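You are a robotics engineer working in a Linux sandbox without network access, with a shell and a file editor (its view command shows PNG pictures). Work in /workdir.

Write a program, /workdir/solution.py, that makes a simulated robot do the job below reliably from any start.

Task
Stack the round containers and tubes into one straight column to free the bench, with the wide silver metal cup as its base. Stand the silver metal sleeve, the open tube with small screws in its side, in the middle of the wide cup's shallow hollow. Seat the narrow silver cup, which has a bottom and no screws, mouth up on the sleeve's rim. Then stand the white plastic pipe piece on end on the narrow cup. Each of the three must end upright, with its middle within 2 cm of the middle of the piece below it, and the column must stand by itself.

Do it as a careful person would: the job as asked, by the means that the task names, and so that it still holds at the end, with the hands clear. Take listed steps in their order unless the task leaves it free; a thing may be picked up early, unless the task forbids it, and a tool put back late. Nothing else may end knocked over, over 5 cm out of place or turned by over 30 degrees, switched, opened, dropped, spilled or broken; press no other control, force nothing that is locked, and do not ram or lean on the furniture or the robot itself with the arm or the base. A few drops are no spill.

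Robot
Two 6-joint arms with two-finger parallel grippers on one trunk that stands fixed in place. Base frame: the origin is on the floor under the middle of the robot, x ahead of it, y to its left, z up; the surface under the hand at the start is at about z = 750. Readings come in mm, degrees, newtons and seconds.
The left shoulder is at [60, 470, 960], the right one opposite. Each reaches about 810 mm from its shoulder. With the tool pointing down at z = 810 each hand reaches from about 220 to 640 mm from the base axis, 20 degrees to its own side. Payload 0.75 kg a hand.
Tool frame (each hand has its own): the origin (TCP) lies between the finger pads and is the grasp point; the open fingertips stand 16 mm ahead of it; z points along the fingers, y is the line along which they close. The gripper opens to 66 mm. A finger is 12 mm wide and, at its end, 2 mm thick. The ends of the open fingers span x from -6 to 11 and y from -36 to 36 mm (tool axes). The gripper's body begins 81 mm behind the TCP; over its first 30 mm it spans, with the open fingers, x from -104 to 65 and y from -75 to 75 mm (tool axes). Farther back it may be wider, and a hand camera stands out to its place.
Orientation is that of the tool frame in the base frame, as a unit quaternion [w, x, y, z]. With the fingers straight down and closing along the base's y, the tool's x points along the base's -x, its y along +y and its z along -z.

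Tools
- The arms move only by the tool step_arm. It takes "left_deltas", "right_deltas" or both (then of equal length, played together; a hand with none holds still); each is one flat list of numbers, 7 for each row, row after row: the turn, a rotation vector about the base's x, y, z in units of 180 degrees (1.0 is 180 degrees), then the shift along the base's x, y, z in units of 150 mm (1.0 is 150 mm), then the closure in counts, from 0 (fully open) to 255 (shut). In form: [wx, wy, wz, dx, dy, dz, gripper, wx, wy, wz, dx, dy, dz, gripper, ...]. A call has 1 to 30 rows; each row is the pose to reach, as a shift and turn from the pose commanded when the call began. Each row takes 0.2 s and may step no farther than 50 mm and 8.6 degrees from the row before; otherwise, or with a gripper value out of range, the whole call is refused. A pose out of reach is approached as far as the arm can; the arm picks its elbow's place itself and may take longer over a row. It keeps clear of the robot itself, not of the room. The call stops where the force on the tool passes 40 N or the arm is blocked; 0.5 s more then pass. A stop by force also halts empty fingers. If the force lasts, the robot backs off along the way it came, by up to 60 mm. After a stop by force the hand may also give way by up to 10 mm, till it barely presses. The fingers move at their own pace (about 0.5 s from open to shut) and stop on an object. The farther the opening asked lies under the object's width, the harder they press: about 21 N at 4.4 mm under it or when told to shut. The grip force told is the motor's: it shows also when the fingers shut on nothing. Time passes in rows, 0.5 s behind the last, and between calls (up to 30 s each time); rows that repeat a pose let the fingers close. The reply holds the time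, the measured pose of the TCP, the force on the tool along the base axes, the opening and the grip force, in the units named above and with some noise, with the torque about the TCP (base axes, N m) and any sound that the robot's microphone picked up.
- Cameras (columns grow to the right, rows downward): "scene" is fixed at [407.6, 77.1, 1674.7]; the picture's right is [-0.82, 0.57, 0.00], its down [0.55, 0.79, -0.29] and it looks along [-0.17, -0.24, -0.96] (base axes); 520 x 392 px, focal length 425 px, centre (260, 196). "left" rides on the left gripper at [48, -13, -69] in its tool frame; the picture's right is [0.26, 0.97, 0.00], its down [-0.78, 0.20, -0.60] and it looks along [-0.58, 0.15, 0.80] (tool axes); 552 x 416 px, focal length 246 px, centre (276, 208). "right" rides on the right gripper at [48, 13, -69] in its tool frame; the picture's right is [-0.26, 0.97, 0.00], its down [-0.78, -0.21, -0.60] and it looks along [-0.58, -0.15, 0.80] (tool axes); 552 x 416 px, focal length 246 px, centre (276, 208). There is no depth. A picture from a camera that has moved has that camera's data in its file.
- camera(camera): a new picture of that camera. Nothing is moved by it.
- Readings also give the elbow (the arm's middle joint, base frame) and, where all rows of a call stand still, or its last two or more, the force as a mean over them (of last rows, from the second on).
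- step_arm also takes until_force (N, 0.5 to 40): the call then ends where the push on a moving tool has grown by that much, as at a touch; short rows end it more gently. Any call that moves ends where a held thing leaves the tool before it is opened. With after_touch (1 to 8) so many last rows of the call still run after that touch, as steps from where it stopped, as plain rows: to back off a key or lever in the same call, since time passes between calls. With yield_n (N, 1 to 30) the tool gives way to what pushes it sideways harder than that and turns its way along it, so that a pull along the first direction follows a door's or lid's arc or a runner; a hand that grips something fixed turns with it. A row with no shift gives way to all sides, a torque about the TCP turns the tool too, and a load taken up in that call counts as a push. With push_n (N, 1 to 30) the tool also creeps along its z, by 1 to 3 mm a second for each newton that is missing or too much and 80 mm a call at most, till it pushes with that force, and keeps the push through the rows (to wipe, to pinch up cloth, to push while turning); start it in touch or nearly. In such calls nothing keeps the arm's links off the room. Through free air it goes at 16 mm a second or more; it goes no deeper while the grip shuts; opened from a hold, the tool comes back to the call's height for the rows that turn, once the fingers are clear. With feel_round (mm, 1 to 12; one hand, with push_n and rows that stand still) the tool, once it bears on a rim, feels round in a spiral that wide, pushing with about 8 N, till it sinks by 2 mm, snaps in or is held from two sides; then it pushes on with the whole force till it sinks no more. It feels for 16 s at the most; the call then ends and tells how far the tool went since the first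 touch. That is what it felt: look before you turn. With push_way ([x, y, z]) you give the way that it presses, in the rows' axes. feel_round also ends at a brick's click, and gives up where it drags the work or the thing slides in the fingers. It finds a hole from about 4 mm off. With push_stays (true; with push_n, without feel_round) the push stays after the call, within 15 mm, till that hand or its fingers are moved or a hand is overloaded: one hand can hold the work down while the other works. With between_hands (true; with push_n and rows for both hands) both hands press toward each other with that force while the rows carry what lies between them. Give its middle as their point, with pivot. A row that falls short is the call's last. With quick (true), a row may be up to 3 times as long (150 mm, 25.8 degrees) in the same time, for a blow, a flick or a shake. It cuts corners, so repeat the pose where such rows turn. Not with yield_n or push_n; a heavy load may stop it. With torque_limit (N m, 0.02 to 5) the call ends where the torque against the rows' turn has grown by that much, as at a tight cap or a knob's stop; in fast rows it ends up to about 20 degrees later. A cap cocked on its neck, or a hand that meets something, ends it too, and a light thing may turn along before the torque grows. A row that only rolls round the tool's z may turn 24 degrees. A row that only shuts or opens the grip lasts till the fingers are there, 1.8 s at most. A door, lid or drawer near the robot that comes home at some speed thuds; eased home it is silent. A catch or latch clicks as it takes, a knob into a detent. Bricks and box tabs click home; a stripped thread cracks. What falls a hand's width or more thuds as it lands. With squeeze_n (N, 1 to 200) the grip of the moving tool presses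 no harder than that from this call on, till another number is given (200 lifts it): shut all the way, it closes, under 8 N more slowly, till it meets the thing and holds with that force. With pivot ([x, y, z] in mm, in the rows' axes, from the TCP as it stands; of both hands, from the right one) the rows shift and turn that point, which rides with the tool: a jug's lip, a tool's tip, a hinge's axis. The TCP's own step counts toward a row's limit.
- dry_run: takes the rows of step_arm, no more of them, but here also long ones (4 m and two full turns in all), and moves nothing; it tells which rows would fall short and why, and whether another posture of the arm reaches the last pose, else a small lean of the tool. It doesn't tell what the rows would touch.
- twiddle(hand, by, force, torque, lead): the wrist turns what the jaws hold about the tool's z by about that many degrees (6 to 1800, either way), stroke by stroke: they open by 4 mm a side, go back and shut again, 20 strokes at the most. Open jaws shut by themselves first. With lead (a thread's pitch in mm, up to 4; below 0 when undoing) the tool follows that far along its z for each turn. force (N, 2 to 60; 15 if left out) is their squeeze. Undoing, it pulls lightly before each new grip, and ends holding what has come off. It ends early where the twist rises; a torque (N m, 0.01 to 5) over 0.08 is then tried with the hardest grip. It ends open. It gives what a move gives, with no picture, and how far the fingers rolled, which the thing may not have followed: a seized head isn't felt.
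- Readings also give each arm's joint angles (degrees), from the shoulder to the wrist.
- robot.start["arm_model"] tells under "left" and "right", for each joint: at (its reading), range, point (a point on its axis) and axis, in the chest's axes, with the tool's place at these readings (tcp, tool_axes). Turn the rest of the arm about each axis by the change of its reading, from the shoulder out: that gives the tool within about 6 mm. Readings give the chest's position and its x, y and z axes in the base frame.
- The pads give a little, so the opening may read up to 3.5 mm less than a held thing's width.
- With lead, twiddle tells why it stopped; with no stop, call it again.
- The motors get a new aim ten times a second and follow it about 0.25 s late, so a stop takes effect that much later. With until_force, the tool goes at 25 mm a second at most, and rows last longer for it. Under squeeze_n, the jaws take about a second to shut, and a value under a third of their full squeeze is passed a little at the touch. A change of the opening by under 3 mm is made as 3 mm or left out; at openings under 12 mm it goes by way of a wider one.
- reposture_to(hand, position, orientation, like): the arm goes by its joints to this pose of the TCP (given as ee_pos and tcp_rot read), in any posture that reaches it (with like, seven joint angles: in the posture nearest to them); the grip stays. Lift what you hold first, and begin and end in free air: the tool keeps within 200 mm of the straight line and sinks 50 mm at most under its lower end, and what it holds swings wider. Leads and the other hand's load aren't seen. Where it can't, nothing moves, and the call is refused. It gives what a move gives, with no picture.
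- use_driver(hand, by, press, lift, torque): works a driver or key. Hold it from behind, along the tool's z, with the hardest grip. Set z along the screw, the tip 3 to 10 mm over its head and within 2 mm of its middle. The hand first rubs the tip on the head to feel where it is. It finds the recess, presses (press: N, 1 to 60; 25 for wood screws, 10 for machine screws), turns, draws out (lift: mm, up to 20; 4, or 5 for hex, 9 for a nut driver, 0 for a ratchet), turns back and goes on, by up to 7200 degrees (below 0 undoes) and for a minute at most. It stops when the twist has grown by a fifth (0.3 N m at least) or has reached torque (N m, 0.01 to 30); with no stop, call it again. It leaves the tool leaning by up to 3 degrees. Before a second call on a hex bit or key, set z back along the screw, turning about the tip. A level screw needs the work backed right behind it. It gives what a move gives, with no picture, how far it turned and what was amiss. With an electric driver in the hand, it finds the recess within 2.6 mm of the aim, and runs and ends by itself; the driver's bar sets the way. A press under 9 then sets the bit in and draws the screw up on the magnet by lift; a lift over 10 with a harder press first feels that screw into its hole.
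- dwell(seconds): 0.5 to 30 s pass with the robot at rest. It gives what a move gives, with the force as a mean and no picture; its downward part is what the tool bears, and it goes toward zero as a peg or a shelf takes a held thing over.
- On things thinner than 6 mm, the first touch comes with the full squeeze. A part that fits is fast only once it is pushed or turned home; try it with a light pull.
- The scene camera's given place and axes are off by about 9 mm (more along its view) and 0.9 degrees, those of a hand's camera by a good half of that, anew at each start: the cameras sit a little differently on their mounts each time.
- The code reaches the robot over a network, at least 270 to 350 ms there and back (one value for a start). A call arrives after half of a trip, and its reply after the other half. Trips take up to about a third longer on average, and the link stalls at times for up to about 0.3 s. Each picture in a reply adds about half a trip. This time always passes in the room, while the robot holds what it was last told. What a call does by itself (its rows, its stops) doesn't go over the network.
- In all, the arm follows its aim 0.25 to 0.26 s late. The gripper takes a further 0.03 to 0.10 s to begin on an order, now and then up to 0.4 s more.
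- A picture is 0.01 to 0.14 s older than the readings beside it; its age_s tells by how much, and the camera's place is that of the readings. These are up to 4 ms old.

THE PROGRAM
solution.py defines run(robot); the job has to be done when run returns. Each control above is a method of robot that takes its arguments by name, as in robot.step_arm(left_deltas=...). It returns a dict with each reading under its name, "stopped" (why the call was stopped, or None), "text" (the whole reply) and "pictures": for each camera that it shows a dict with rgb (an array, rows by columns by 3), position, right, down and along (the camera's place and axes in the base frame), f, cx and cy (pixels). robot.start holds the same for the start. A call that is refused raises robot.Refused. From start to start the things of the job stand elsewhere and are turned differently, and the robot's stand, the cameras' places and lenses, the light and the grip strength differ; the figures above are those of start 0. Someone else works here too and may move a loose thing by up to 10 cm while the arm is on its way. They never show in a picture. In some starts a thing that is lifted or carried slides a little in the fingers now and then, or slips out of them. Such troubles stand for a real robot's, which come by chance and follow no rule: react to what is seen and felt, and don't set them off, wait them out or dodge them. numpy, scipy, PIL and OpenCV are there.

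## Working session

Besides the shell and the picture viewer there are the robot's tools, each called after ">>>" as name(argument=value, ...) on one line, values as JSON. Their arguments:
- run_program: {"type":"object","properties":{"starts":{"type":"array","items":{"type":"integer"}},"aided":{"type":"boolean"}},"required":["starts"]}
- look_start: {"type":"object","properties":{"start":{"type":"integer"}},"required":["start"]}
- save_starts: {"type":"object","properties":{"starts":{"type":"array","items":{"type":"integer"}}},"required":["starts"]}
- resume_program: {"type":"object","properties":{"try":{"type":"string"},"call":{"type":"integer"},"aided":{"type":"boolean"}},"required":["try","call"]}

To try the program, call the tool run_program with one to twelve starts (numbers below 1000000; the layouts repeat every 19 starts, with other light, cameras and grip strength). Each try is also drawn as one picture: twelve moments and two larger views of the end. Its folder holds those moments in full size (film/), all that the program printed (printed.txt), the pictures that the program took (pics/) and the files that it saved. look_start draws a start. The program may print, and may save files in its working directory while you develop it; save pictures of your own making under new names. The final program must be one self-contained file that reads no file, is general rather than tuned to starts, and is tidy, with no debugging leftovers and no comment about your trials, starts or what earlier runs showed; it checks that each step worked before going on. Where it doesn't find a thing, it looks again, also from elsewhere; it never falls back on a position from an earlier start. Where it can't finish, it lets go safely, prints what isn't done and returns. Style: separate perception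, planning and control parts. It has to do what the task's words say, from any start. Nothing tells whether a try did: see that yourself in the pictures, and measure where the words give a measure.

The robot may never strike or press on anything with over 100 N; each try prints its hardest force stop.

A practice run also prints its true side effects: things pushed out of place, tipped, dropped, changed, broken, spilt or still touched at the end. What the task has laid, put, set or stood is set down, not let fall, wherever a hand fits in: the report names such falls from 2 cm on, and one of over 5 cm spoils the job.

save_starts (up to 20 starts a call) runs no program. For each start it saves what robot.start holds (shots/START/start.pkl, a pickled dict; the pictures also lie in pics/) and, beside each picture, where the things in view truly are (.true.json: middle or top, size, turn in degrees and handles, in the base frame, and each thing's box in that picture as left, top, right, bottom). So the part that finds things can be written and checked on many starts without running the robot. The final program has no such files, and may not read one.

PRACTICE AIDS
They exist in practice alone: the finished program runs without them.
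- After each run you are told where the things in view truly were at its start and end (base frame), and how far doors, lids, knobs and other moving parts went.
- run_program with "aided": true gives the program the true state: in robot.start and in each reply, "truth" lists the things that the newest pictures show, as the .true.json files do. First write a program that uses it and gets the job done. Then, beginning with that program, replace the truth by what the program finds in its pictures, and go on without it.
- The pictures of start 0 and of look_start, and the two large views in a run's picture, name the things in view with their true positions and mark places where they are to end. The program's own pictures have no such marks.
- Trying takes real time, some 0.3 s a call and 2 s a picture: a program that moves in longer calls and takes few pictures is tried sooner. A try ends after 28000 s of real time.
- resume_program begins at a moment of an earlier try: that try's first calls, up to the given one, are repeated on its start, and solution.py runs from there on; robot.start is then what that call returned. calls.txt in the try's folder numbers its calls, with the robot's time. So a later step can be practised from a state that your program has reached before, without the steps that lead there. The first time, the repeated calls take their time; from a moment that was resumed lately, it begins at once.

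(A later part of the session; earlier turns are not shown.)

View /workdir/dev/scene0.png

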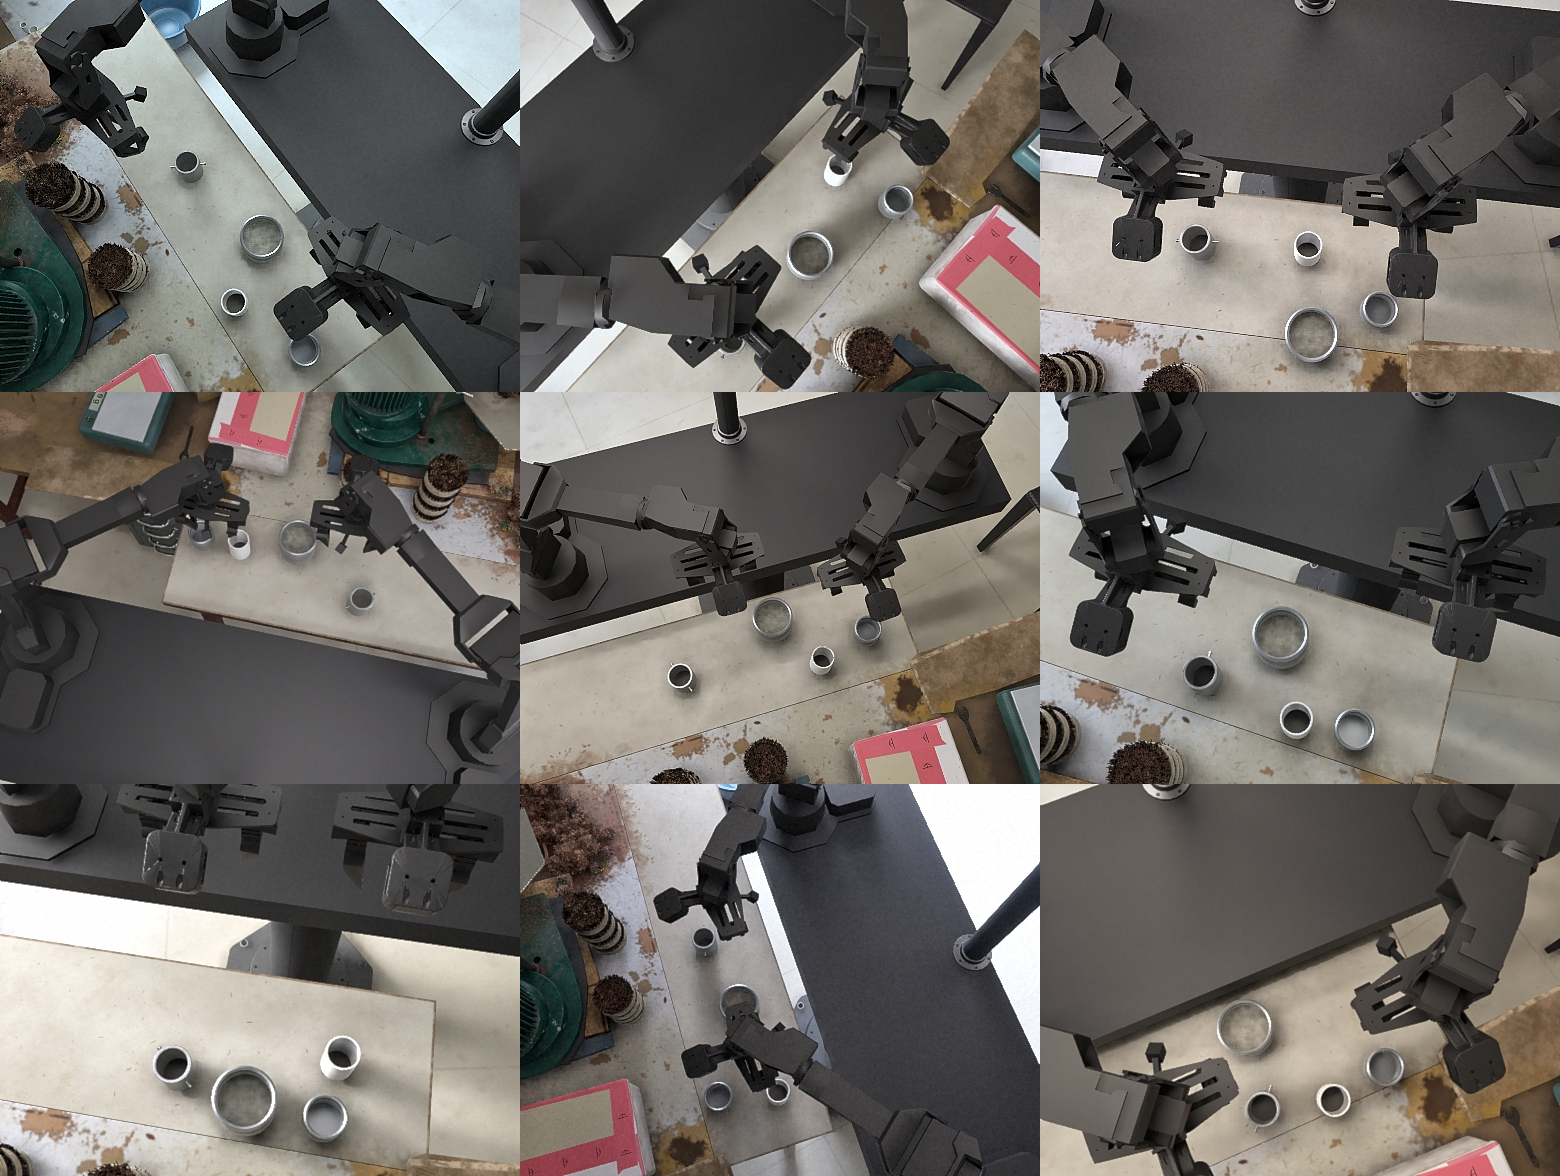

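View /workdir/dev/scene1.png

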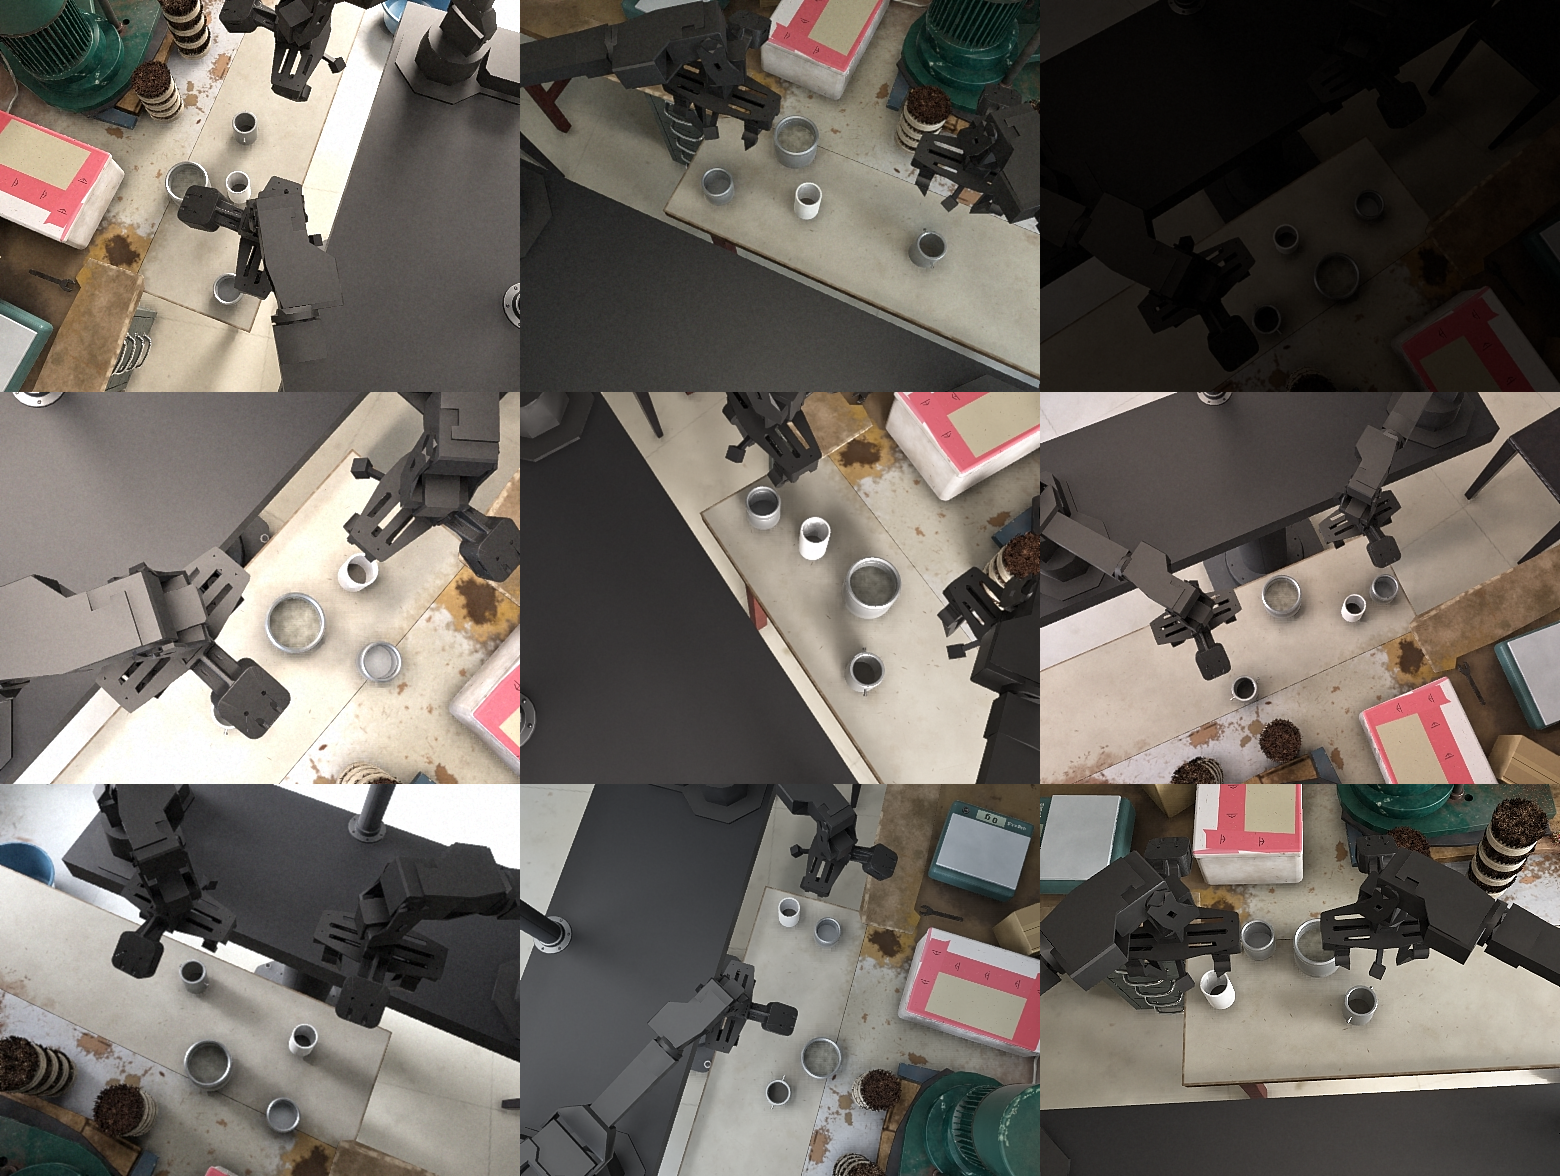

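```bash
cd /workdir; python3 - <<'E'
import pickle, numpy as np
from PIL import Image
for cam in ['left','right']:
    ims=[pickle.load(open(f'/workdir/shots/{s}/start.pkl','rb'))['pictures'][cam]['rgb'] for s in range(19)]
    for k in range(2):
        sub=ims[k*9:k*9+9]
        Image.fromarray(np.vstack([np.hstack(sub[i*3:i*3+3]) for i in range(3)])).save(f'/workdir/dev/{cam}{k}.png')
E
```

```text
(no output)
```

View /workdir/dev/left0.png

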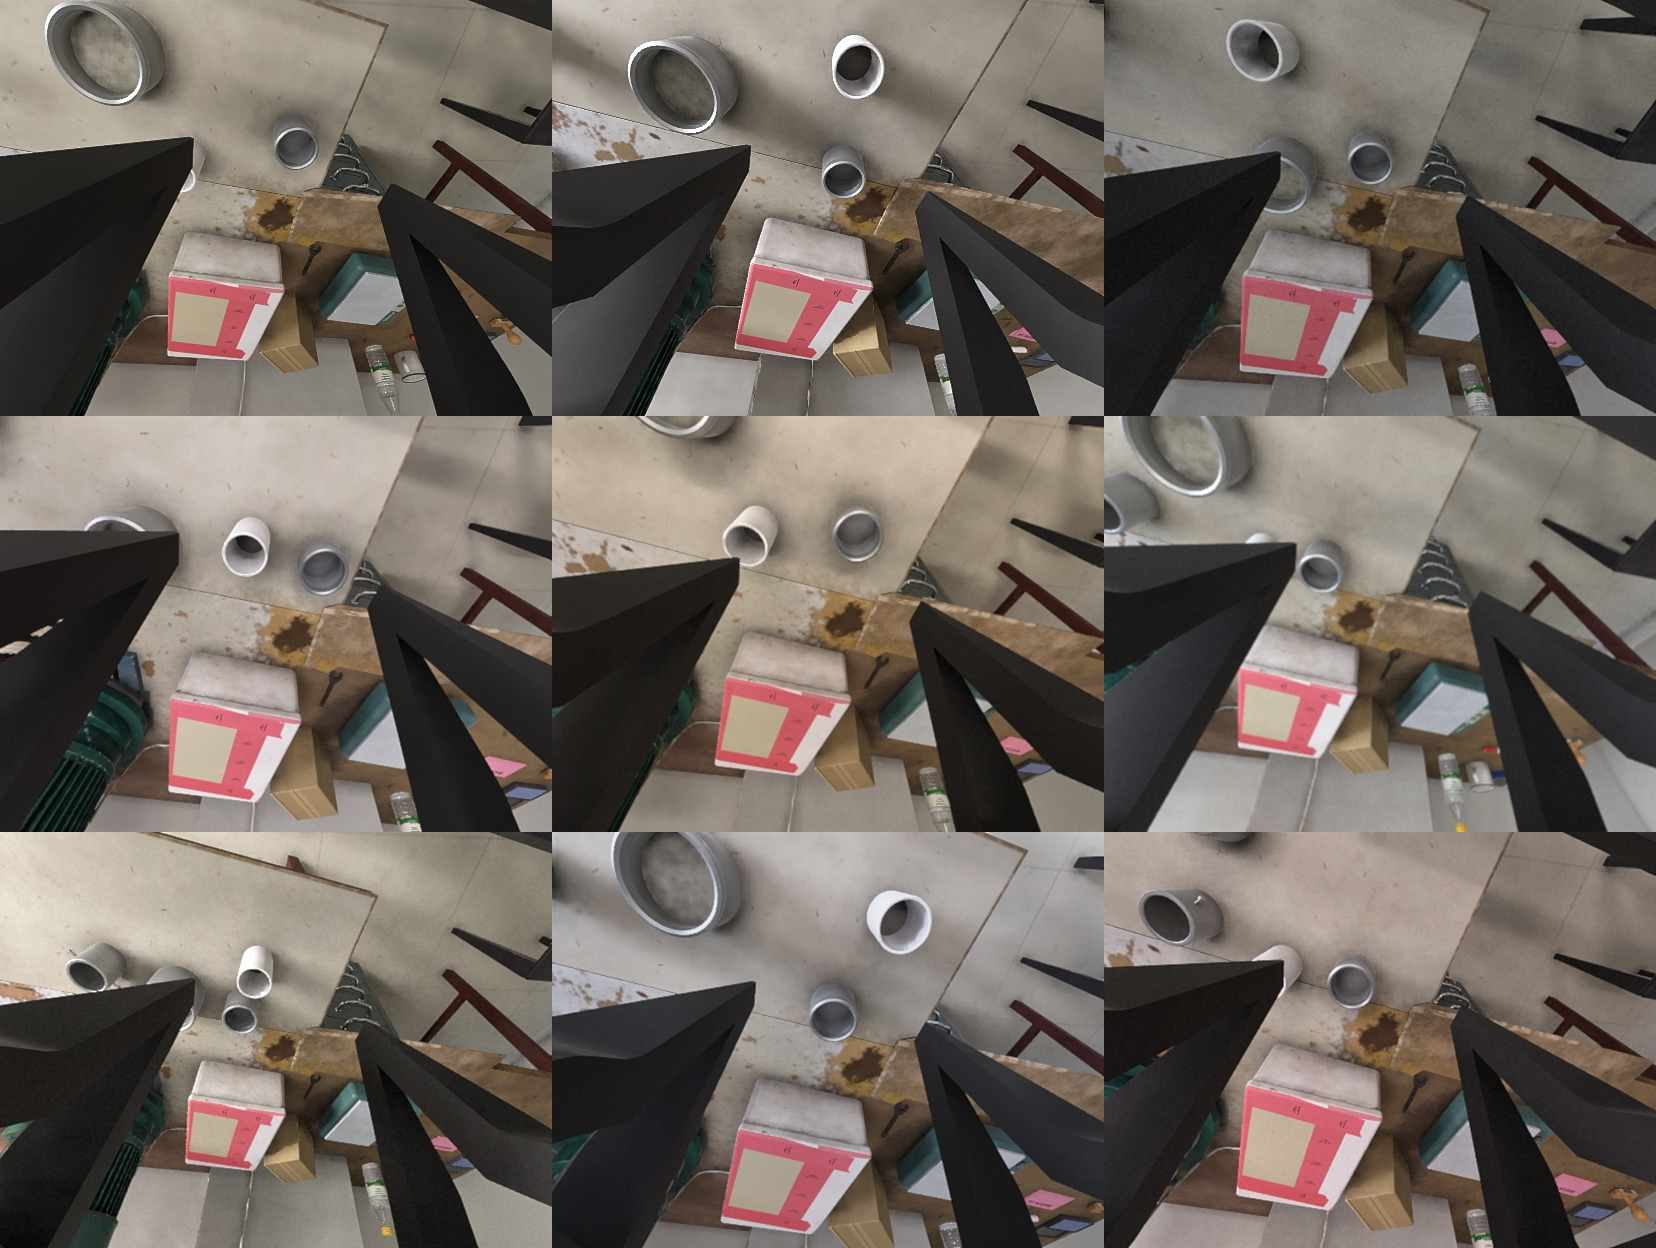

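View /workdir/dev/right1.png

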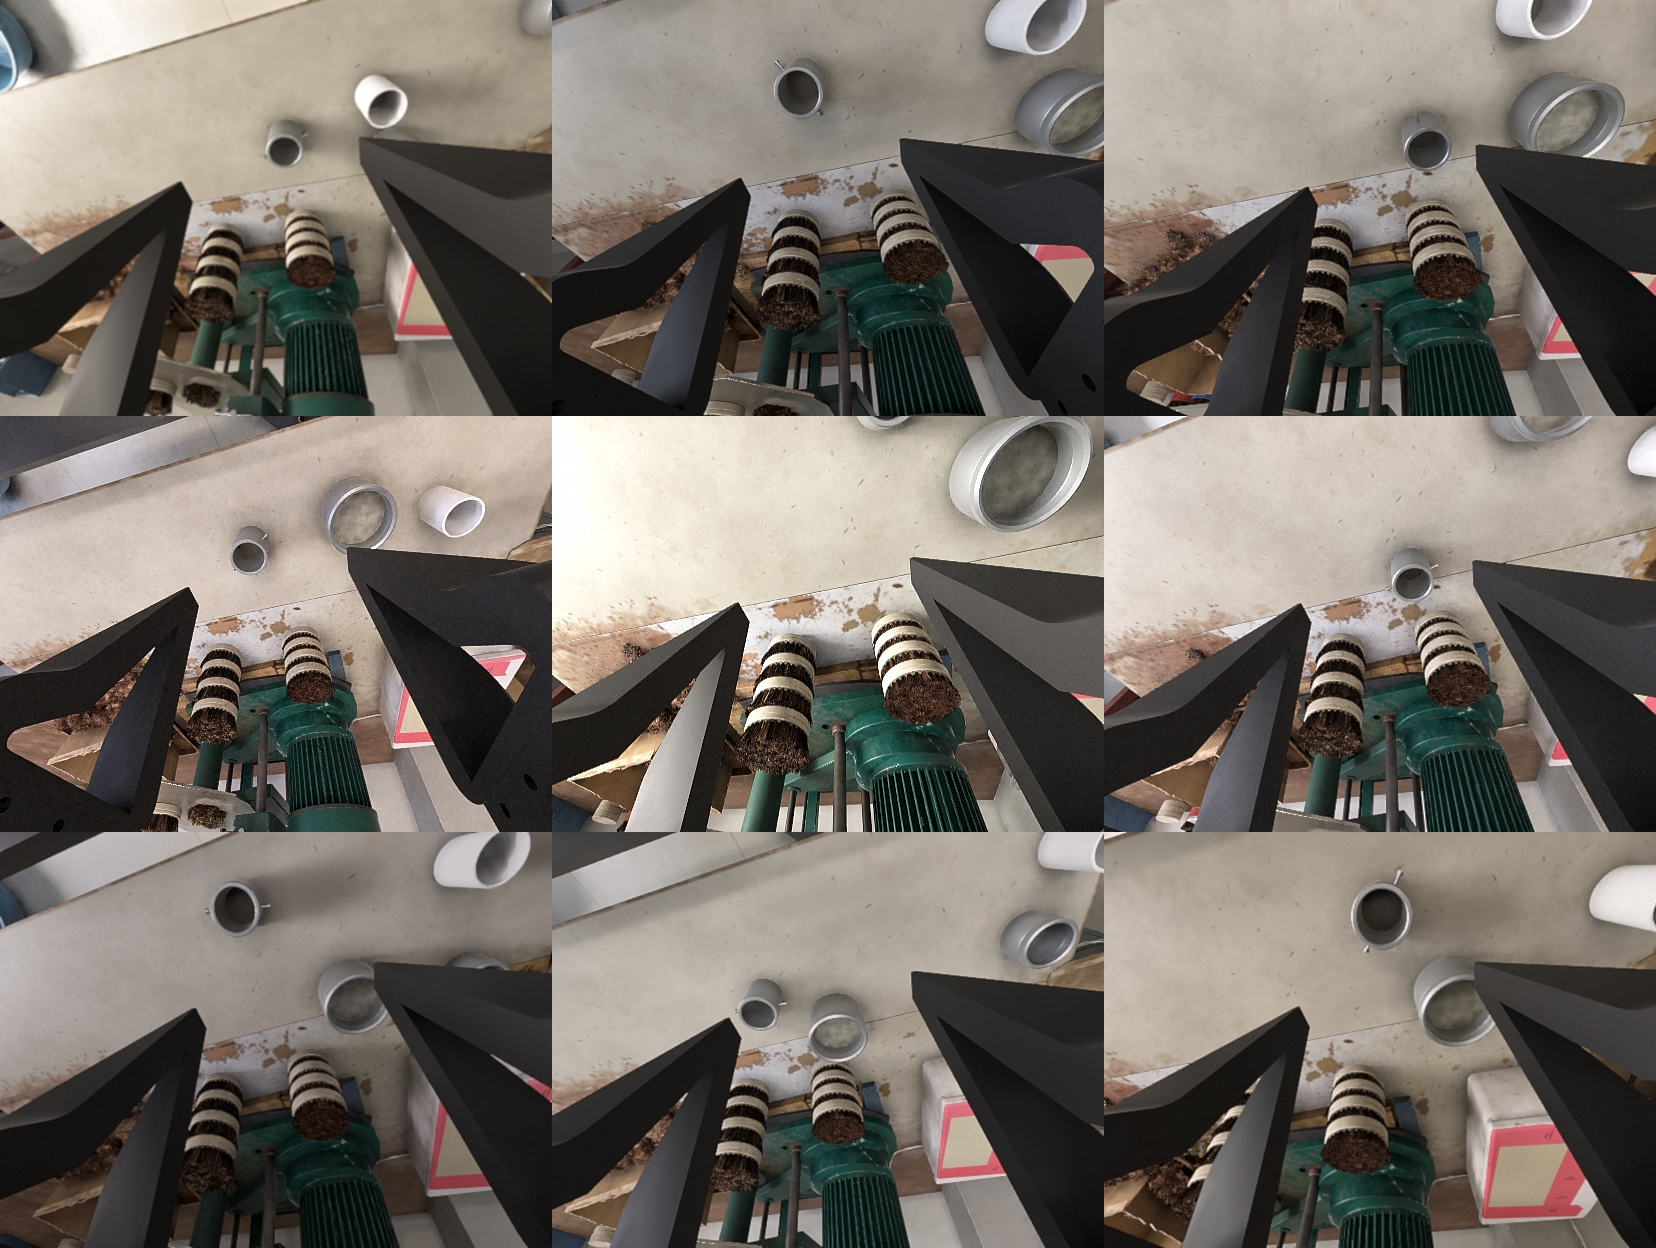

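```bash
cd /workdir; cat > dev/crop.py <<'E'
import pickle, json, numpy as np, cv2
from PIL import Image
rows=[]
for name in ['metal sleeve','wide metal cup','narrow metal cup','pipe offcut']:
    c=[]
    for s in range(19):
        d=pickle.load(open(f'shots/{s}/start.pkl','rb'))
        for cam in ['left','right']:
            t=json.load(open(f'shots/{s}/pics/000_{cam}.true.json'))
            for th in t['things']:
                if th['name']==name and 'box' in th:
                    b=th['box']
                    if b[0]>3 and b[1]>3 and b[2]<548:
                        c.append(((b[2]-b[0])*(b[3]-b[1]),s,cam,b,d['pictures'][cam]['rgb']))
    c.sort(key=lambda x:-x[0])
    r=[]
    for a,s,cam,b,im in c[:5]:
        cx,cy=(b[0]+b[2])//2,(b[1]+b[3])//2; h=max(b[2]-b[0],b[3]-b[1])//2+12
        p=cv2.copyMakeBorder(im,100,100,100,100,cv2.BORDER_CONSTANT)[cy-h+100:cy+h+100,cx-h+100:cx+h+100]
        r.append(cv2.resize(p,(300,300),interpolation=cv2.INTER_CUBIC))
    rows.append(np.hstack(r))
Image.fromarray(np.vstack(rows)).save('dev/crop.png')
E
python3 dev/crop.py
```

```text
(no output)
```

View /workdir/dev/crop.png

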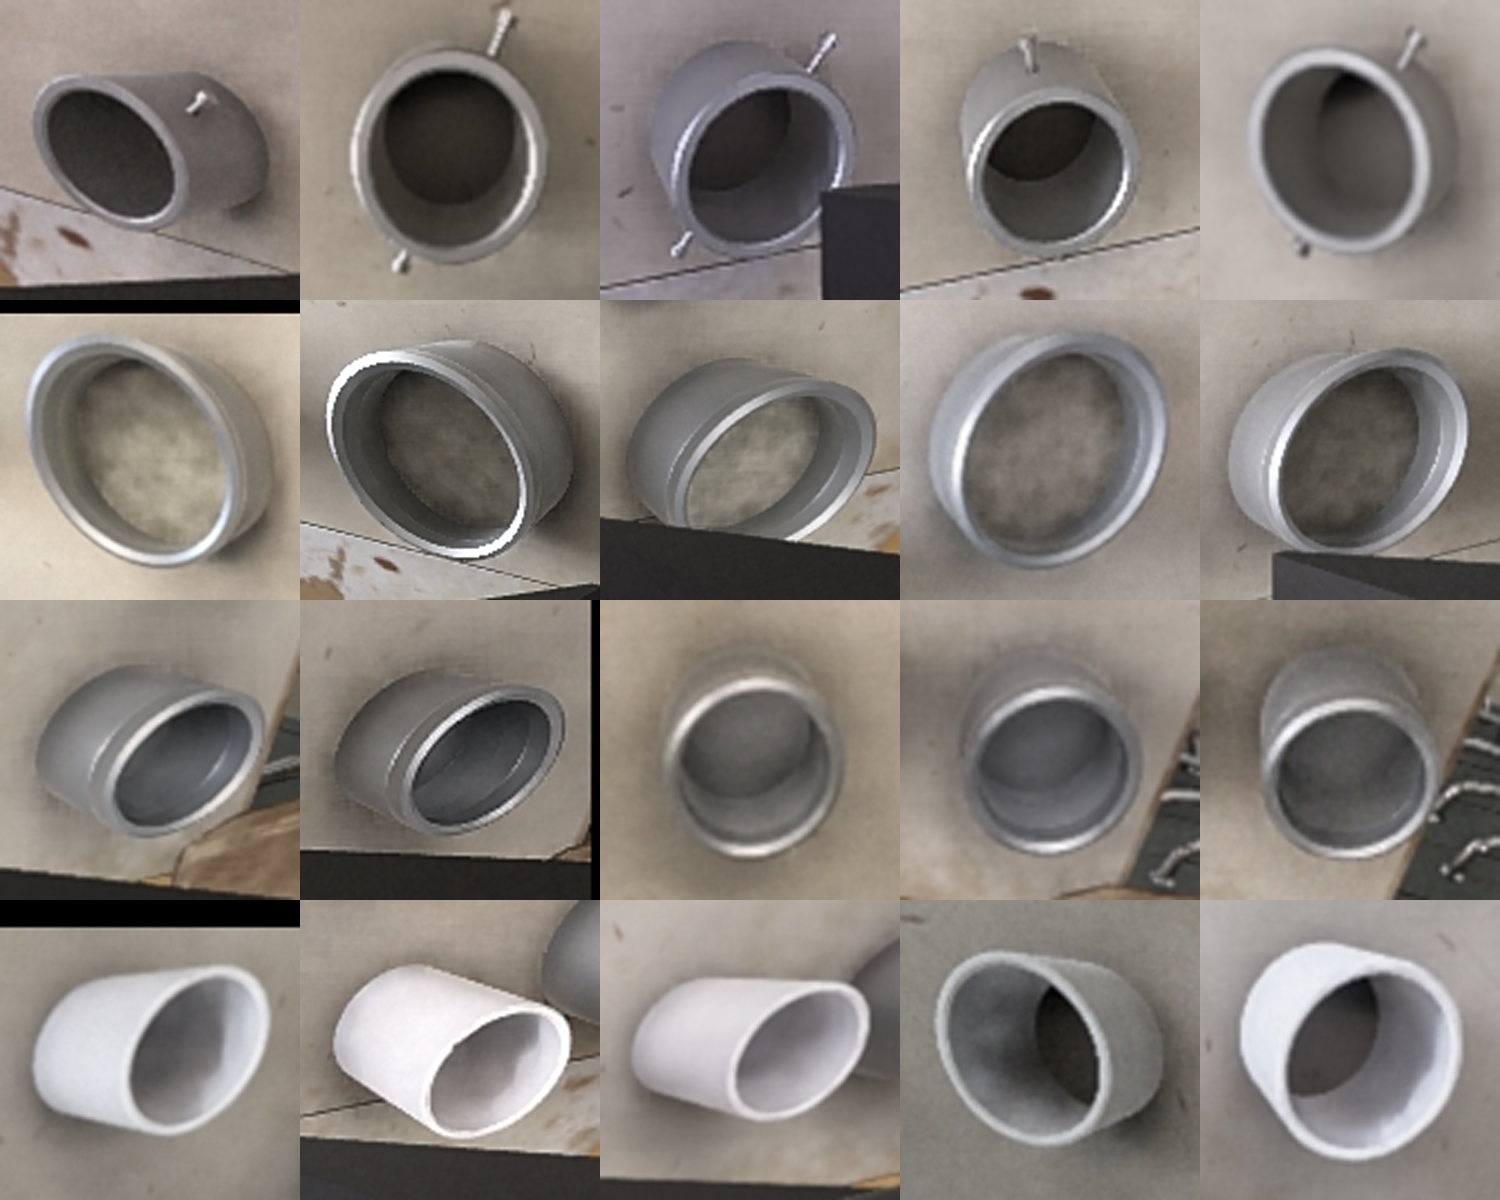

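```bash
cd /workdir; cat > dev/common.py <<'E'
import pickle, numpy as np
from scipy.spatial.transform import Rotation as Rot
def quat2R(q): return Rot.from_quat([q[1],q[2],q[3],q[0]]).as_matrix()
def rv(v): return Rot.from_rotvec(v).as_matrix()
DOWN=np.diag([-1.,1,-1])
def tool(yaw,tilt=0.,side=0.):
    "yaw: heading of -x tool; tilt>0: fingers point along heading"
    return rv([0,0,np.radians(yaw)])@rv([0,-np.radians(tilt),0])@rv([np.radians(side),0,0])@DOWN
class Log:
    def __init__(s,robot):
        s.r=robot; s.log=[('start',{},robot.start)]; s.last=robot.start; s.grip={'left':0,'right':0}
    def call(s,name,**k):
        o=getattr(s.r,name)(**k); s.log.append((name,k,o))
        if 'left_ee_pos' in o or 'right_ee_pos' in o: s.last={**s.last,**o}
        return o
    def pose(s,h): return np.array(s.last[h+'_ee_pos']),quat2R(s.last[h+'_tcp_rot'])
    def move(s,h,p,R,step=30,rstep=6,hold=1,**k):
        p0,R0=s.pose(h); d=np.array(p)-p0; w=Rot.from_matrix(R@R0.T).as_rotvec()
        n=int(max(1,np.ceil(np.linalg.norm(d)/step),np.ceil(np.degrees(np.linalg.norm(w))/rstep)))
        parts=int(np.ceil(n/(30-hold))); n=int(np.ceil(n/parts))
        for _ in range(parts):
            rows=[]
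            for i in list(range(1,n+1))+[n]*hold:
                rows+=list(w*i/n/parts/np.pi)+list(d*i/n/parts/150)+[s.grip[h]]
            o=s.call('step_arm',**{h+'_deltas':[float(x) for x in rows]},**k)
        p1,R1=s.pose(h)
        print(h,'err',np.round(p1-p,1),np.round(np.degrees(Rot.from_matrix(R1@R.T).as_rotvec()),1),'F',o.get(h+'_wrist_force'),o.get('stopped'),list(o.get('pictures',{})),o['clock'])
        return o
    def save(s,fn='log.pkl'): pickle.dump(s.log,open(fn,'wb'))
E
cat dev/common.py > solution.py; cat >> solution.py <<'E'
def run(robot):
    L=Log(robot)
    T={t['name']:t for t in (robot.start['truth']['things'] if isinstance(robot.start['truth'],dict) else robot.start['truth'])}
    print(type(robot.start['truth']))
    import os; print(os.getcwd(),os.listdir('.'))
    try:
        for h,names in (('left',['narrow metal cup','pipe offcut']),('right',['metal sleeve','wide metal cup'])):
            sh=np.array([60,470 if h=='left' else -470])
            home=L.pose(h)
            for n in names:
                c=np.array(T[n]['centre']); top=T[n]['foot_top_z'][1]
                az=np.degrees(np.arctan2(*(c[:2]-sh)[::-1]))
                for yaw,tilt,dz,back in ((az,0,110,0),(az,-20,70,0),(az,0,45,0),(az+50,0,45,0),(az,30,45,30),(az,45,70,60)):
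                    R=tool(yaw,tilt); p=np.array([c[0],c[1],top+dz])-back*np.array([np.cos(np.radians(yaw)),np.sin(np.radians(yaw)),0])
                    o=L.move(h,p,R); o=L.move(h,p,R)
                    o=L.call('camera',camera=h)
                L.move(h,p+[0,0,80],tool(az,0))
            L.move(h,[300,350 if h=='left' else -350,1050],tool(0))
        print(o['text']); print(o.keys()); print(L.log[1][2]['text']); print(L.log[1][2].keys())
        L.call('camera',camera='scene')
    finally:
        L.save()
E
```

```text
(no output)
```

>>> run_program(starts=[0], aided=true)

```text
start 0: the program ran to its end; ended at 108 s after 79 calls; force stops 0; side effects: none; picture: runs/002_start0/film.png
truly, at the start (base frame, mm): metal sleeve middle [354.0, -311.0, 781.0], turned -118.0 degrees; wide metal cup middle [314.0, -79.0, 783.0], turned -104.0 degrees; narrow metal cup middle [372.0, 149.0, 776.0], turned -161.0 degrees; pipe offcut middle [434.0, -2.0, 787.0], turned -21.0 degrees; rough brush middle [596.0, -369.0, 911.0], turned 60.0 degrees; rough brush middle [594.0, -370.0, 865.0], turned 10.0 degrees; rear set screw middle [385.0, -328.0, 790.0], turned to 0.0 degrees (shut 0.0, open 360.0); trimmed brush middle [586.0, -184.0, 869.0], turned 21.0 degrees; trimmed brush middle [585.0, -185.0, 835.0], turned -16.0 degrees; rough brush middle [592.0, -371.0, 819.0], turned -40.0 degrees; trimmed brush middle [586.0, -187.0, 801.0], turned -53.0 degrees; rough brush middle [589.0, -372.0, 773.0], turned -90.0 degrees; trimmed brush middle [585.0, -188.0, 767.0], turned -90.0 degrees; dark fibre wad middle [785.0, -455.0, 1001.0]; rough brush middle [768.0, -542.0, 1013.0], turned -70.0 degrees; fibre wad middle [663.0, -519.0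, 779.0]
truly, at the end (base frame, mm): metal sleeve middle [354.0, -311.0, 781.0], turned -118.0 degrees; wide metal cup middle [314.0, -79.0, 783.0], turned -104.0 degrees; narrow metal cup middle [372.0, 149.0, 776.0], turned -161.0 degrees; pipe offcut middle [434.0, -2.0, 787.0], turned -21.0 degrees; front set screw middle [323.0, -294.0, 790.0], turned to 0.0 degrees (shut 0.0, open 360.0); rough brush middle [596.0, -369.0, 911.0], turned 60.0 degrees; rough brush middle [594.0, -370.0, 865.0], turned 10.0 degrees; rough brush middle [592.0, -371.0, 819.0], turned -40.0 degrees; trimmed brush middle [586.0, -184.0, 869.0], turned 21.0 degrees; trimmed brush middle [585.0, -185.0, 835.0], turned -16.0 degrees; rough brush middle [589.0, -372.0, 773.0], turned -90.0 degrees; trimmed brush middle [586.0, -187.0, 801.0], turned -53.0 degrees; clamp screw middle [722.0, -337.0, 1052.0], turned to 180.0 degrees (shut 0.0, open 180.0); trimmed brush middle [585.0, -188.0, 767.0], turned -90.0 degrees
truly, parts that move: rear set screw turns from 0 (shut) to 360 (open) degrees: 0 at the start, 0 to 0 on the way, 0 at the end; clamp screw turns from 0 (shut) to 180 (open) degrees: 180 at the start, 180 to 180 on the way, 180 at the end; front set screw turns from 0 (shut) to 360 (open) degrees: 0 at the start, 0 to 0 on the way, 0 at the end
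3.7
right err [0.1 0.  1.4] [-0.1 -0.3  0.2] F [11.0, 6.8, -3.6] None [] 74.9
right err [-1.7 -3.   0.3] [ 0.4 -0.8 -0.4] F [-10.7, -6.6, -5.6] None [] 78.0
right err [ 3.6 -2.3 -3. ] [-0.4  0.  -0.1] F [-10.5, -16.9, -3.8] None [] 80.8
right err [ 0.8  0.4 -1.7] [-0.4  0.2  0.1] F [-8.7, -14.9, -3.9] None [] 82.0
right err [-0.6  0.5  2.4] [0.5 0.1 0.2] F [-13.1, -21.2, -1.7] None [] 84.2
right err [-1.3  1.4  0.6] [ 0.  -0.2 -0.3] F [-12.8, -22.3, -2.3] None [] 85.4
right err [ -2.3  -1.7 -14.4] [-1.8  1.1  0.2] F [11.3, 18.5, -3.7] None [] 87.6
right err [-0.1  0.9 -1.4] [-0.3  0.1  0.1] F [10.6, 15.9, -3.6] None [] 88.8
right err [-0.5 -2.2  0.8] [ 0.6  2.4 -0.5] F [1.8, 1.2, -5.5] None [] 92.1
right err [1.  0.  1.2] [0.1 0.1 0.3] F [4.6, 4.3, -3.9] None [] 93.3
right err [1.8 2.3 3.4] [-1.4 -1.1 -1.2] F [9.4, 13.9, -4.7] None [] 96.7
right err [-1.6  1.   0. ] [ 0.  -0.1  0.4] F [5.6, 10.1, -7.5] None [] 97.9
right err [0.8 0.5 3.3] [-0.   0.1  0.1] F [6.7, 12.6, -5.5] None [] 100.0
right err [ 1.3 -0.2  3.2] [ 0.5 -0.4 -0.3] F [6.8, 9.1, -2.5] None [] 101.1
right err [-0.7 -0.7  3.8] [ 0.5 -0.5 -0. ] F [-9.1, -14.0, -5.9] None [] 104.2
right err [ 4.7  3.8 -1.3] [-0.5  0.2  0.3] F [12.1, 7.3, 3.4] None [] 107.2
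taken
dict_keys(['stopped', 'text', 'taken', 'truth', 'pictures'])
clock: 2.5
left_ee_pos: [369.4, 150.6, 918.2]
left_tcp_rot: [-0.003, 0.389, 0.921, -0.008]
left_wrist_force: [2.1, -2.8, 4.8]
left_torque: [0.3, 0.19, 0.02]
left_grip_width: 66.0
left_gripper_force: 0.1
left_joint angles: [45.5, 20.7, 0.0, 89.0, 1.0, 70.1, -0.7]
left_elbow: [173.9, 354.0, 1218.9]
right_ee_pos: [424.3, -298.6, 1054.9]
right_tcp_rot: [-0.004, -0.001, 1.0, -0.003]
right_wrist_force: [0.7, 0.6, 0.9]
right_torque: [-0.04, 0.11, -0.03]
right_grip_width: 66.0
right_gripper_force: 0.0
right_joint angles: [25.3, 8.9, 0.0, 79.8, -0.1, 92.0, 25.1]
right_elbow: [154.9, -425.0, 1247.0]
left joints allow a turn about the tool's z of: [170.0, -170.0]
chest position: [0.3, -0.1, 960.0]
chest axes: [[1.0, 0.0, 0.0], [0.0, 1.0, 0.0], [0.0, 0.0, 1.0]]
dict_keys(['stopped', 'text', 'clock', 'left_ee_pos', 'left_tcp_rot', 'left_wrist_force', 'left_torque', 'left_grip_width', 'left_gripper_force', 'left_joint angles', 'left_elbow', 'right_ee_pos', 'right_tcp_rot', 'right_wrist_force', 'right_torque', 'right_grip_width', 'right_gripper_force', 'right_joint angles', 'right_elbow', "left joints allow a turn about the tool's z of", 'chest position', 'chest axes', 'truth', 'pictures'])
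```

```bash
cd /workdir; ls runs/002_start0 runs/002_start0/pics | head -30; head -30 runs/002_start0/printed.txt; head -5 runs/002_start0/calls.txt
cat > dev/mont.py <<'E'
import sys, glob, numpy as np, cv2
from PIL import Image
def mont(ims,fn,cols=3,scale=1.0):
    h=max(i.shape[0] for i in ims); w=max(i.shape[1] for i in ims)
    ims=[cv2.copyMakeBorder(np.ascontiguousarray(i),0,h-i.shape[0],0,w-i.shape[1],cv2.BORDER_CONSTANT) for i in ims]
    while len(ims)%cols: ims.append(ims[0]*0)
    m=np.vstack([np.hstack(ims[i:i+cols]) for i in range(0,len(ims),cols)])
    if scale!=1: m=cv2.resize(m,None,fx=scale,fy=scale,interpolation=cv2.INTER_AREA if scale<1 else cv2.INTER_CUBIC)
    Image.fromarray(m).save(fn)
if __name__=='__main__':
    mont([np.array(Image.open(f).convert('RGB')) for f in sys.argv[4:]],sys.argv[1],int(sys.argv[2]),float(sys.argv[3]))
E
python3 dev/mont.py dev/m.png 3 1 $(ls runs/002_start0/pics/*left.png | sed -n 2,10p)
```

```text
runs/002_start0:
calls.txt
film
film.png
log.pkl
pics
printed.txt
solution.py

runs/002_start0/pics:
000_left.json
000_left.png
000_right.json
000_right.png
000_scene.json
000_scene.png
003_left.json
003_left.png
007_left.json
007_left.png
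010_left.json
010_left.png
014_left.json
014_left.png
018_left.json
018_left.png
021_left.json
021_left.png
026_left.json
026_left.png
<class 'list'>
/workdir/runs/002_start0 ['.link', 'solution.py', 'printed.txt', 'pics']
left err [-2.6  1.6  6.2] [-0.7  0.7  0. ] F [2.1, -2.8, 4.8] None [] 2.5
left err [-0.7  3.6 -2. ] [0.3 0.5 0.2] F [-9.6, 10.4, 0.8] None [] 3.7
left err [ 0.6 -1.7 -0.4] [-0.5 -0.5 -0. ] F [-12.3, 14.7, 0.1] None [] 6.0
left err [-0.1 -0.9 -0.4] [ 0.1 -0.   0. ] F [-13.2, 13.1, 1.5] None [] 7.2
left err [ -2.6   2.  -14. ] [ 1.9  1.8 -0.2] F [12.4, -14.5, -5.5] None [] 9.4
left err [ 0.9 -0.5 -0.2] [ 0.1 -0.2 -0.3] F [10.7, -12.0, -4.2] None [] 10.6
left err [0.2 1.9 1.2] [ 1.7 -1.4  0.4] F [-1.2, 1.5, -4.8] None [] 13.8
left err [-1.5 -0.8  1.8] [ 0.2  0.  -0.1] F [-1.6, 2.4, -4.3] None [] 15.0
left err [ 1.  -2.2  1.1] [-0.4  1.9 -1. ] F [9.0, -11.4, -6.4] None [] 18.5
left err [2.6 1.4 0.1] [0.1 0.  0.1] F [10.5, -10.0, -6.8] None [] 19.7
left err [-0.2 -2.4  3.2] [-0.4 -0.2  0.1] F [8.7, -10.8, -7.5] None [] 21.7
left err [-0.1 -1.4  3.1] [-0.5 -0.8 -0.4] F [5.5, -7.4, -4.9] None [] 22.9
left err [-0.3  2.1  5.1] [-0.6 -0.6  0. ] F [-10.9, 10.2, -4.2] None [] 25.9
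left err [-10.9  22.9  -3.7] [0.6 0.5 1.2] F [-10.2, 14.2, -2.4] None [] 28.4
left err [-10.1  21.4  -0.8] [0.2 0.2 1.2] F [-2.9, 4.6, 1.8] None [] 29.4
left err [-10.5  21.3  39.1] [-15.4 -12.5   1. ] F [-3.5, 5.2, 1.7] None [] 31.0
left err [-11.7  22.3  33.7] [-14.7 -11.8   0.9] F [-8.6, 11.8, -0.9] None [] 32.2
left err [-6.2 14.1 35.8] [0.2 0.1 0.7] F [-0.5, 1.1, 4.6] None [] 33.8
left err [-6.6 11.4 24.5] [0.4 0.3 0.5] F [-0.5, 1.5, 3.8] None [] 34.9
left err [-5.2  7.9  8.7] [  0.5  -0.  -27.9] F [0.9, -0.2, 2.1] None [] 37.2
left err [-5.3  7.6  4.7] [  0.7   0.1 -22.6] F [-3.0, 4.2, 1.6] None [] 38.4
left err [ -2.8   1.3 -16.5] [1.1 1.6 0.1] F [13.5, -17.7, -4.9] None [] 41.3
left err [ 0.2  0.2 -2.5] [ 0.2  0.4 -0.2] F [9.5, -12.5, -5.2] None [] 42.5
left err [ 2.2 -0.7  6.4] [-0.4 -0.5  0.2] F [12.5, -13.6, -4.1] None [] 44.5
left err [-0. -1.  5.] [-0.7 -0.3 -0.1] F [8.6, -11.5, -2.4] None [] 45.7
left err [-0.  -1.1 13. ] [-1.1 -0.7 -0.2] F [-17.5, 23.4, -8.2] None [] 48.9
left err [ 1.6 -2.  -1. ] [ 0.7  0.2 -0.2] F [9.8, -6.7, 2.5] None [] 52.1
right err [-0.5 -1.  -4.6] [-0.3  1.1 -0.2] F [14.6, 7.9, -0.5] None [] 54.4
1 2.5 s step_arm
2 3.7 s step_arm
3 4.0 s camera
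4 6.0 s step_arm
5 7.2 s step_arm
```

View /workdir/dev/m.png

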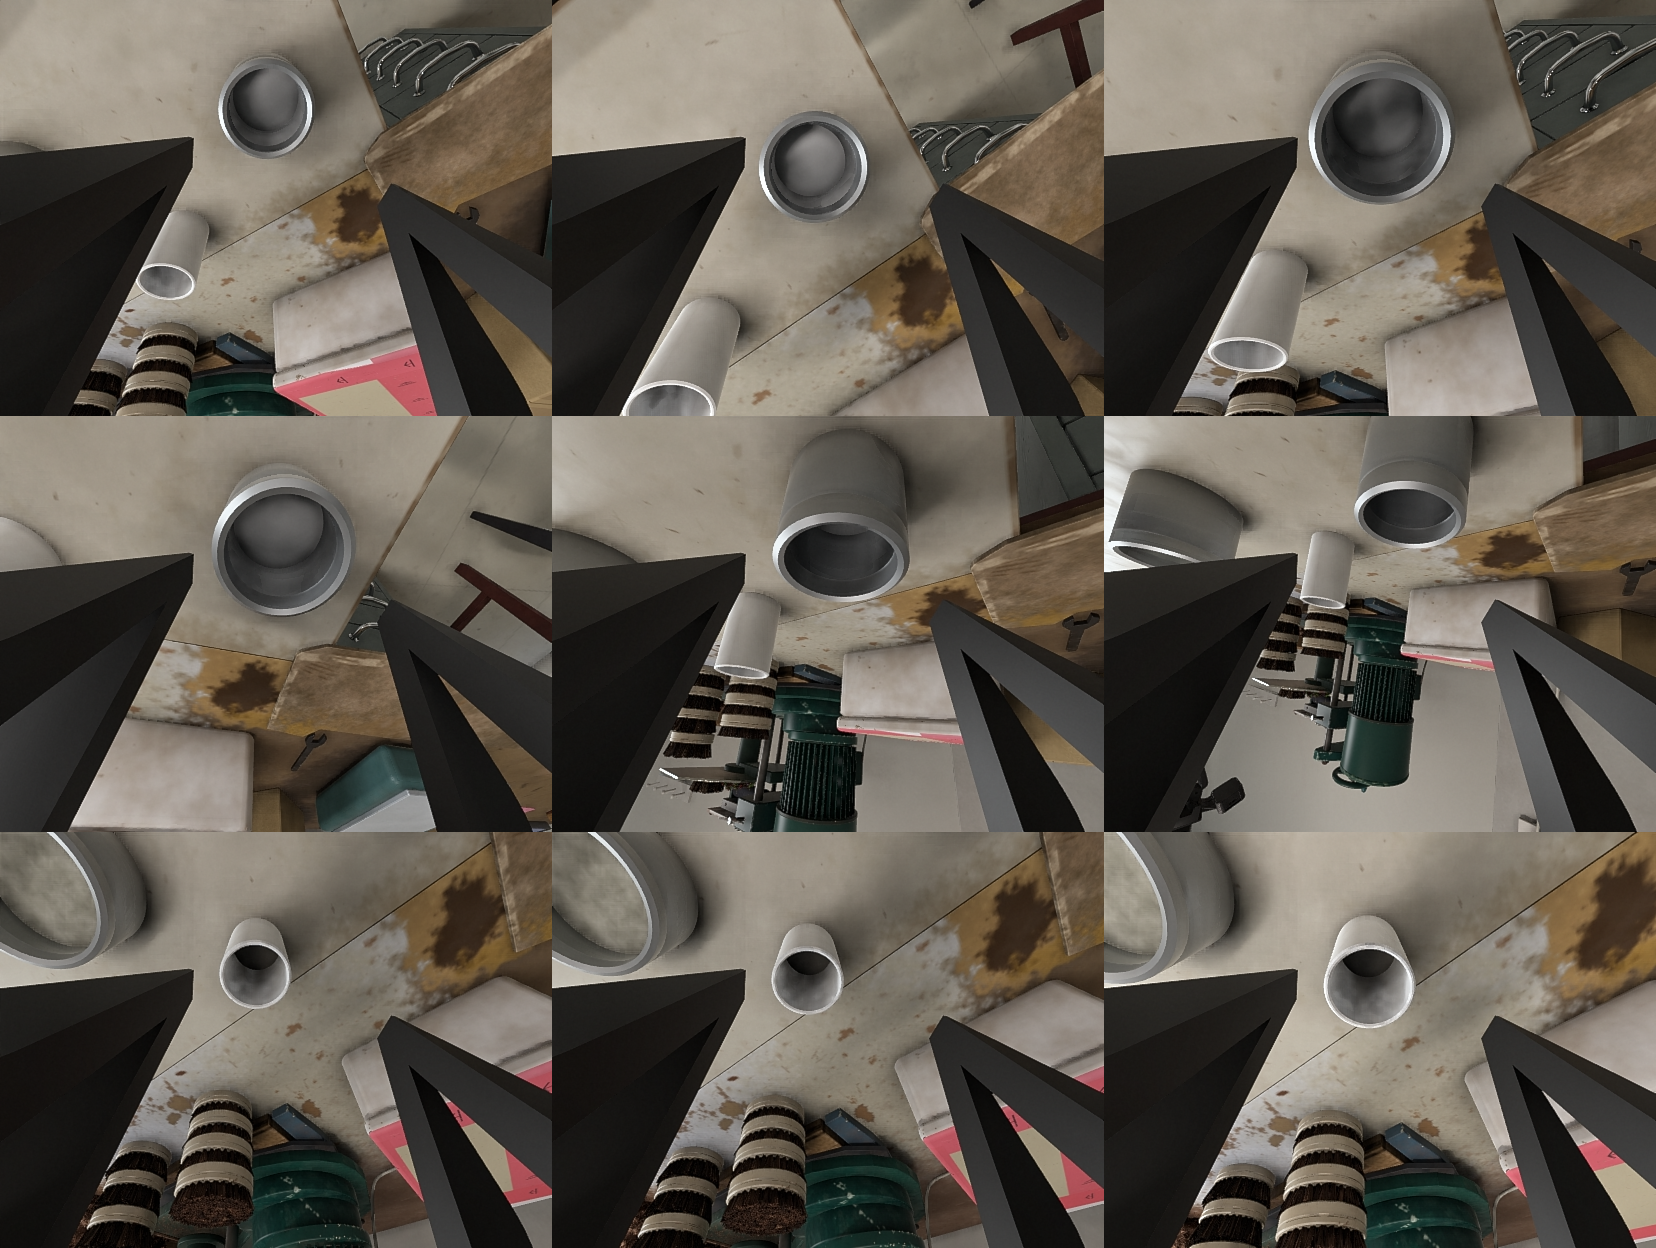

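```bash
cd /workdir; ls runs/002_start0/pics/*.png | xargs -n1 basename | tr '\n' ' '; python3 - <<'E'
import sys; sys.path.insert(0,'dev')
from mont import *
import pickle
log=pickle.load(open('runs/002_start0/log.pkl','rb'))
P=[o for n,k,o in log if n=='camera']
def crop(i,name):
    o=P[i]; im=list(o['pictures'].values())[0]['rgb']
    b=[t for t in o['truth'] if t['name']==name][0]['box']
    cx,cy=(b[0]+b[2])//2,(b[1]+b[3])//2; h=max(b[2]-b[0],b[3]-b[1])//2+10
    p=cv2.copyMakeBorder(im,200,200,200,200,cv2.BORDER_CONSTANT)[cy-h+200:cy+h+200,cx-h+200:cx+h+200]
    p=np.clip(255*(p/255.)**0.75,0,255).astype(np.uint8)
    return cv2.resize(p,(520,520),interpolation=cv2.INTER_CUBIC)
mont([crop(i,'narrow metal cup') for i in (1,2,4)]+[crop(i,'metal sleeve') for i in (13,15,16)]+[crop(i,'wide metal cup') for i in (19,20,22)],'dev/m.png')
E
```

```text
000_left.png 000_right.png 000_scene.png 003_left.png 007_left.png 010_left.png 014_left.png 018_left.png 021_left.png 026_left.png 030_left.png 033_left.png 037_left.png 041_left.png 044_left.png 051_right.png 054_right.png 058_right.png 062_right.png 065_right.png 069_right.png 074_right.png 078_right.png 081_right.png 085_right.png 089_right.png 092_right.png 096_scene.png Traceback (most recent call last):
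  File "<stdin>", line 13, in <module>
  File "<stdin>", line 8, in crop
KeyError: 'box'
```

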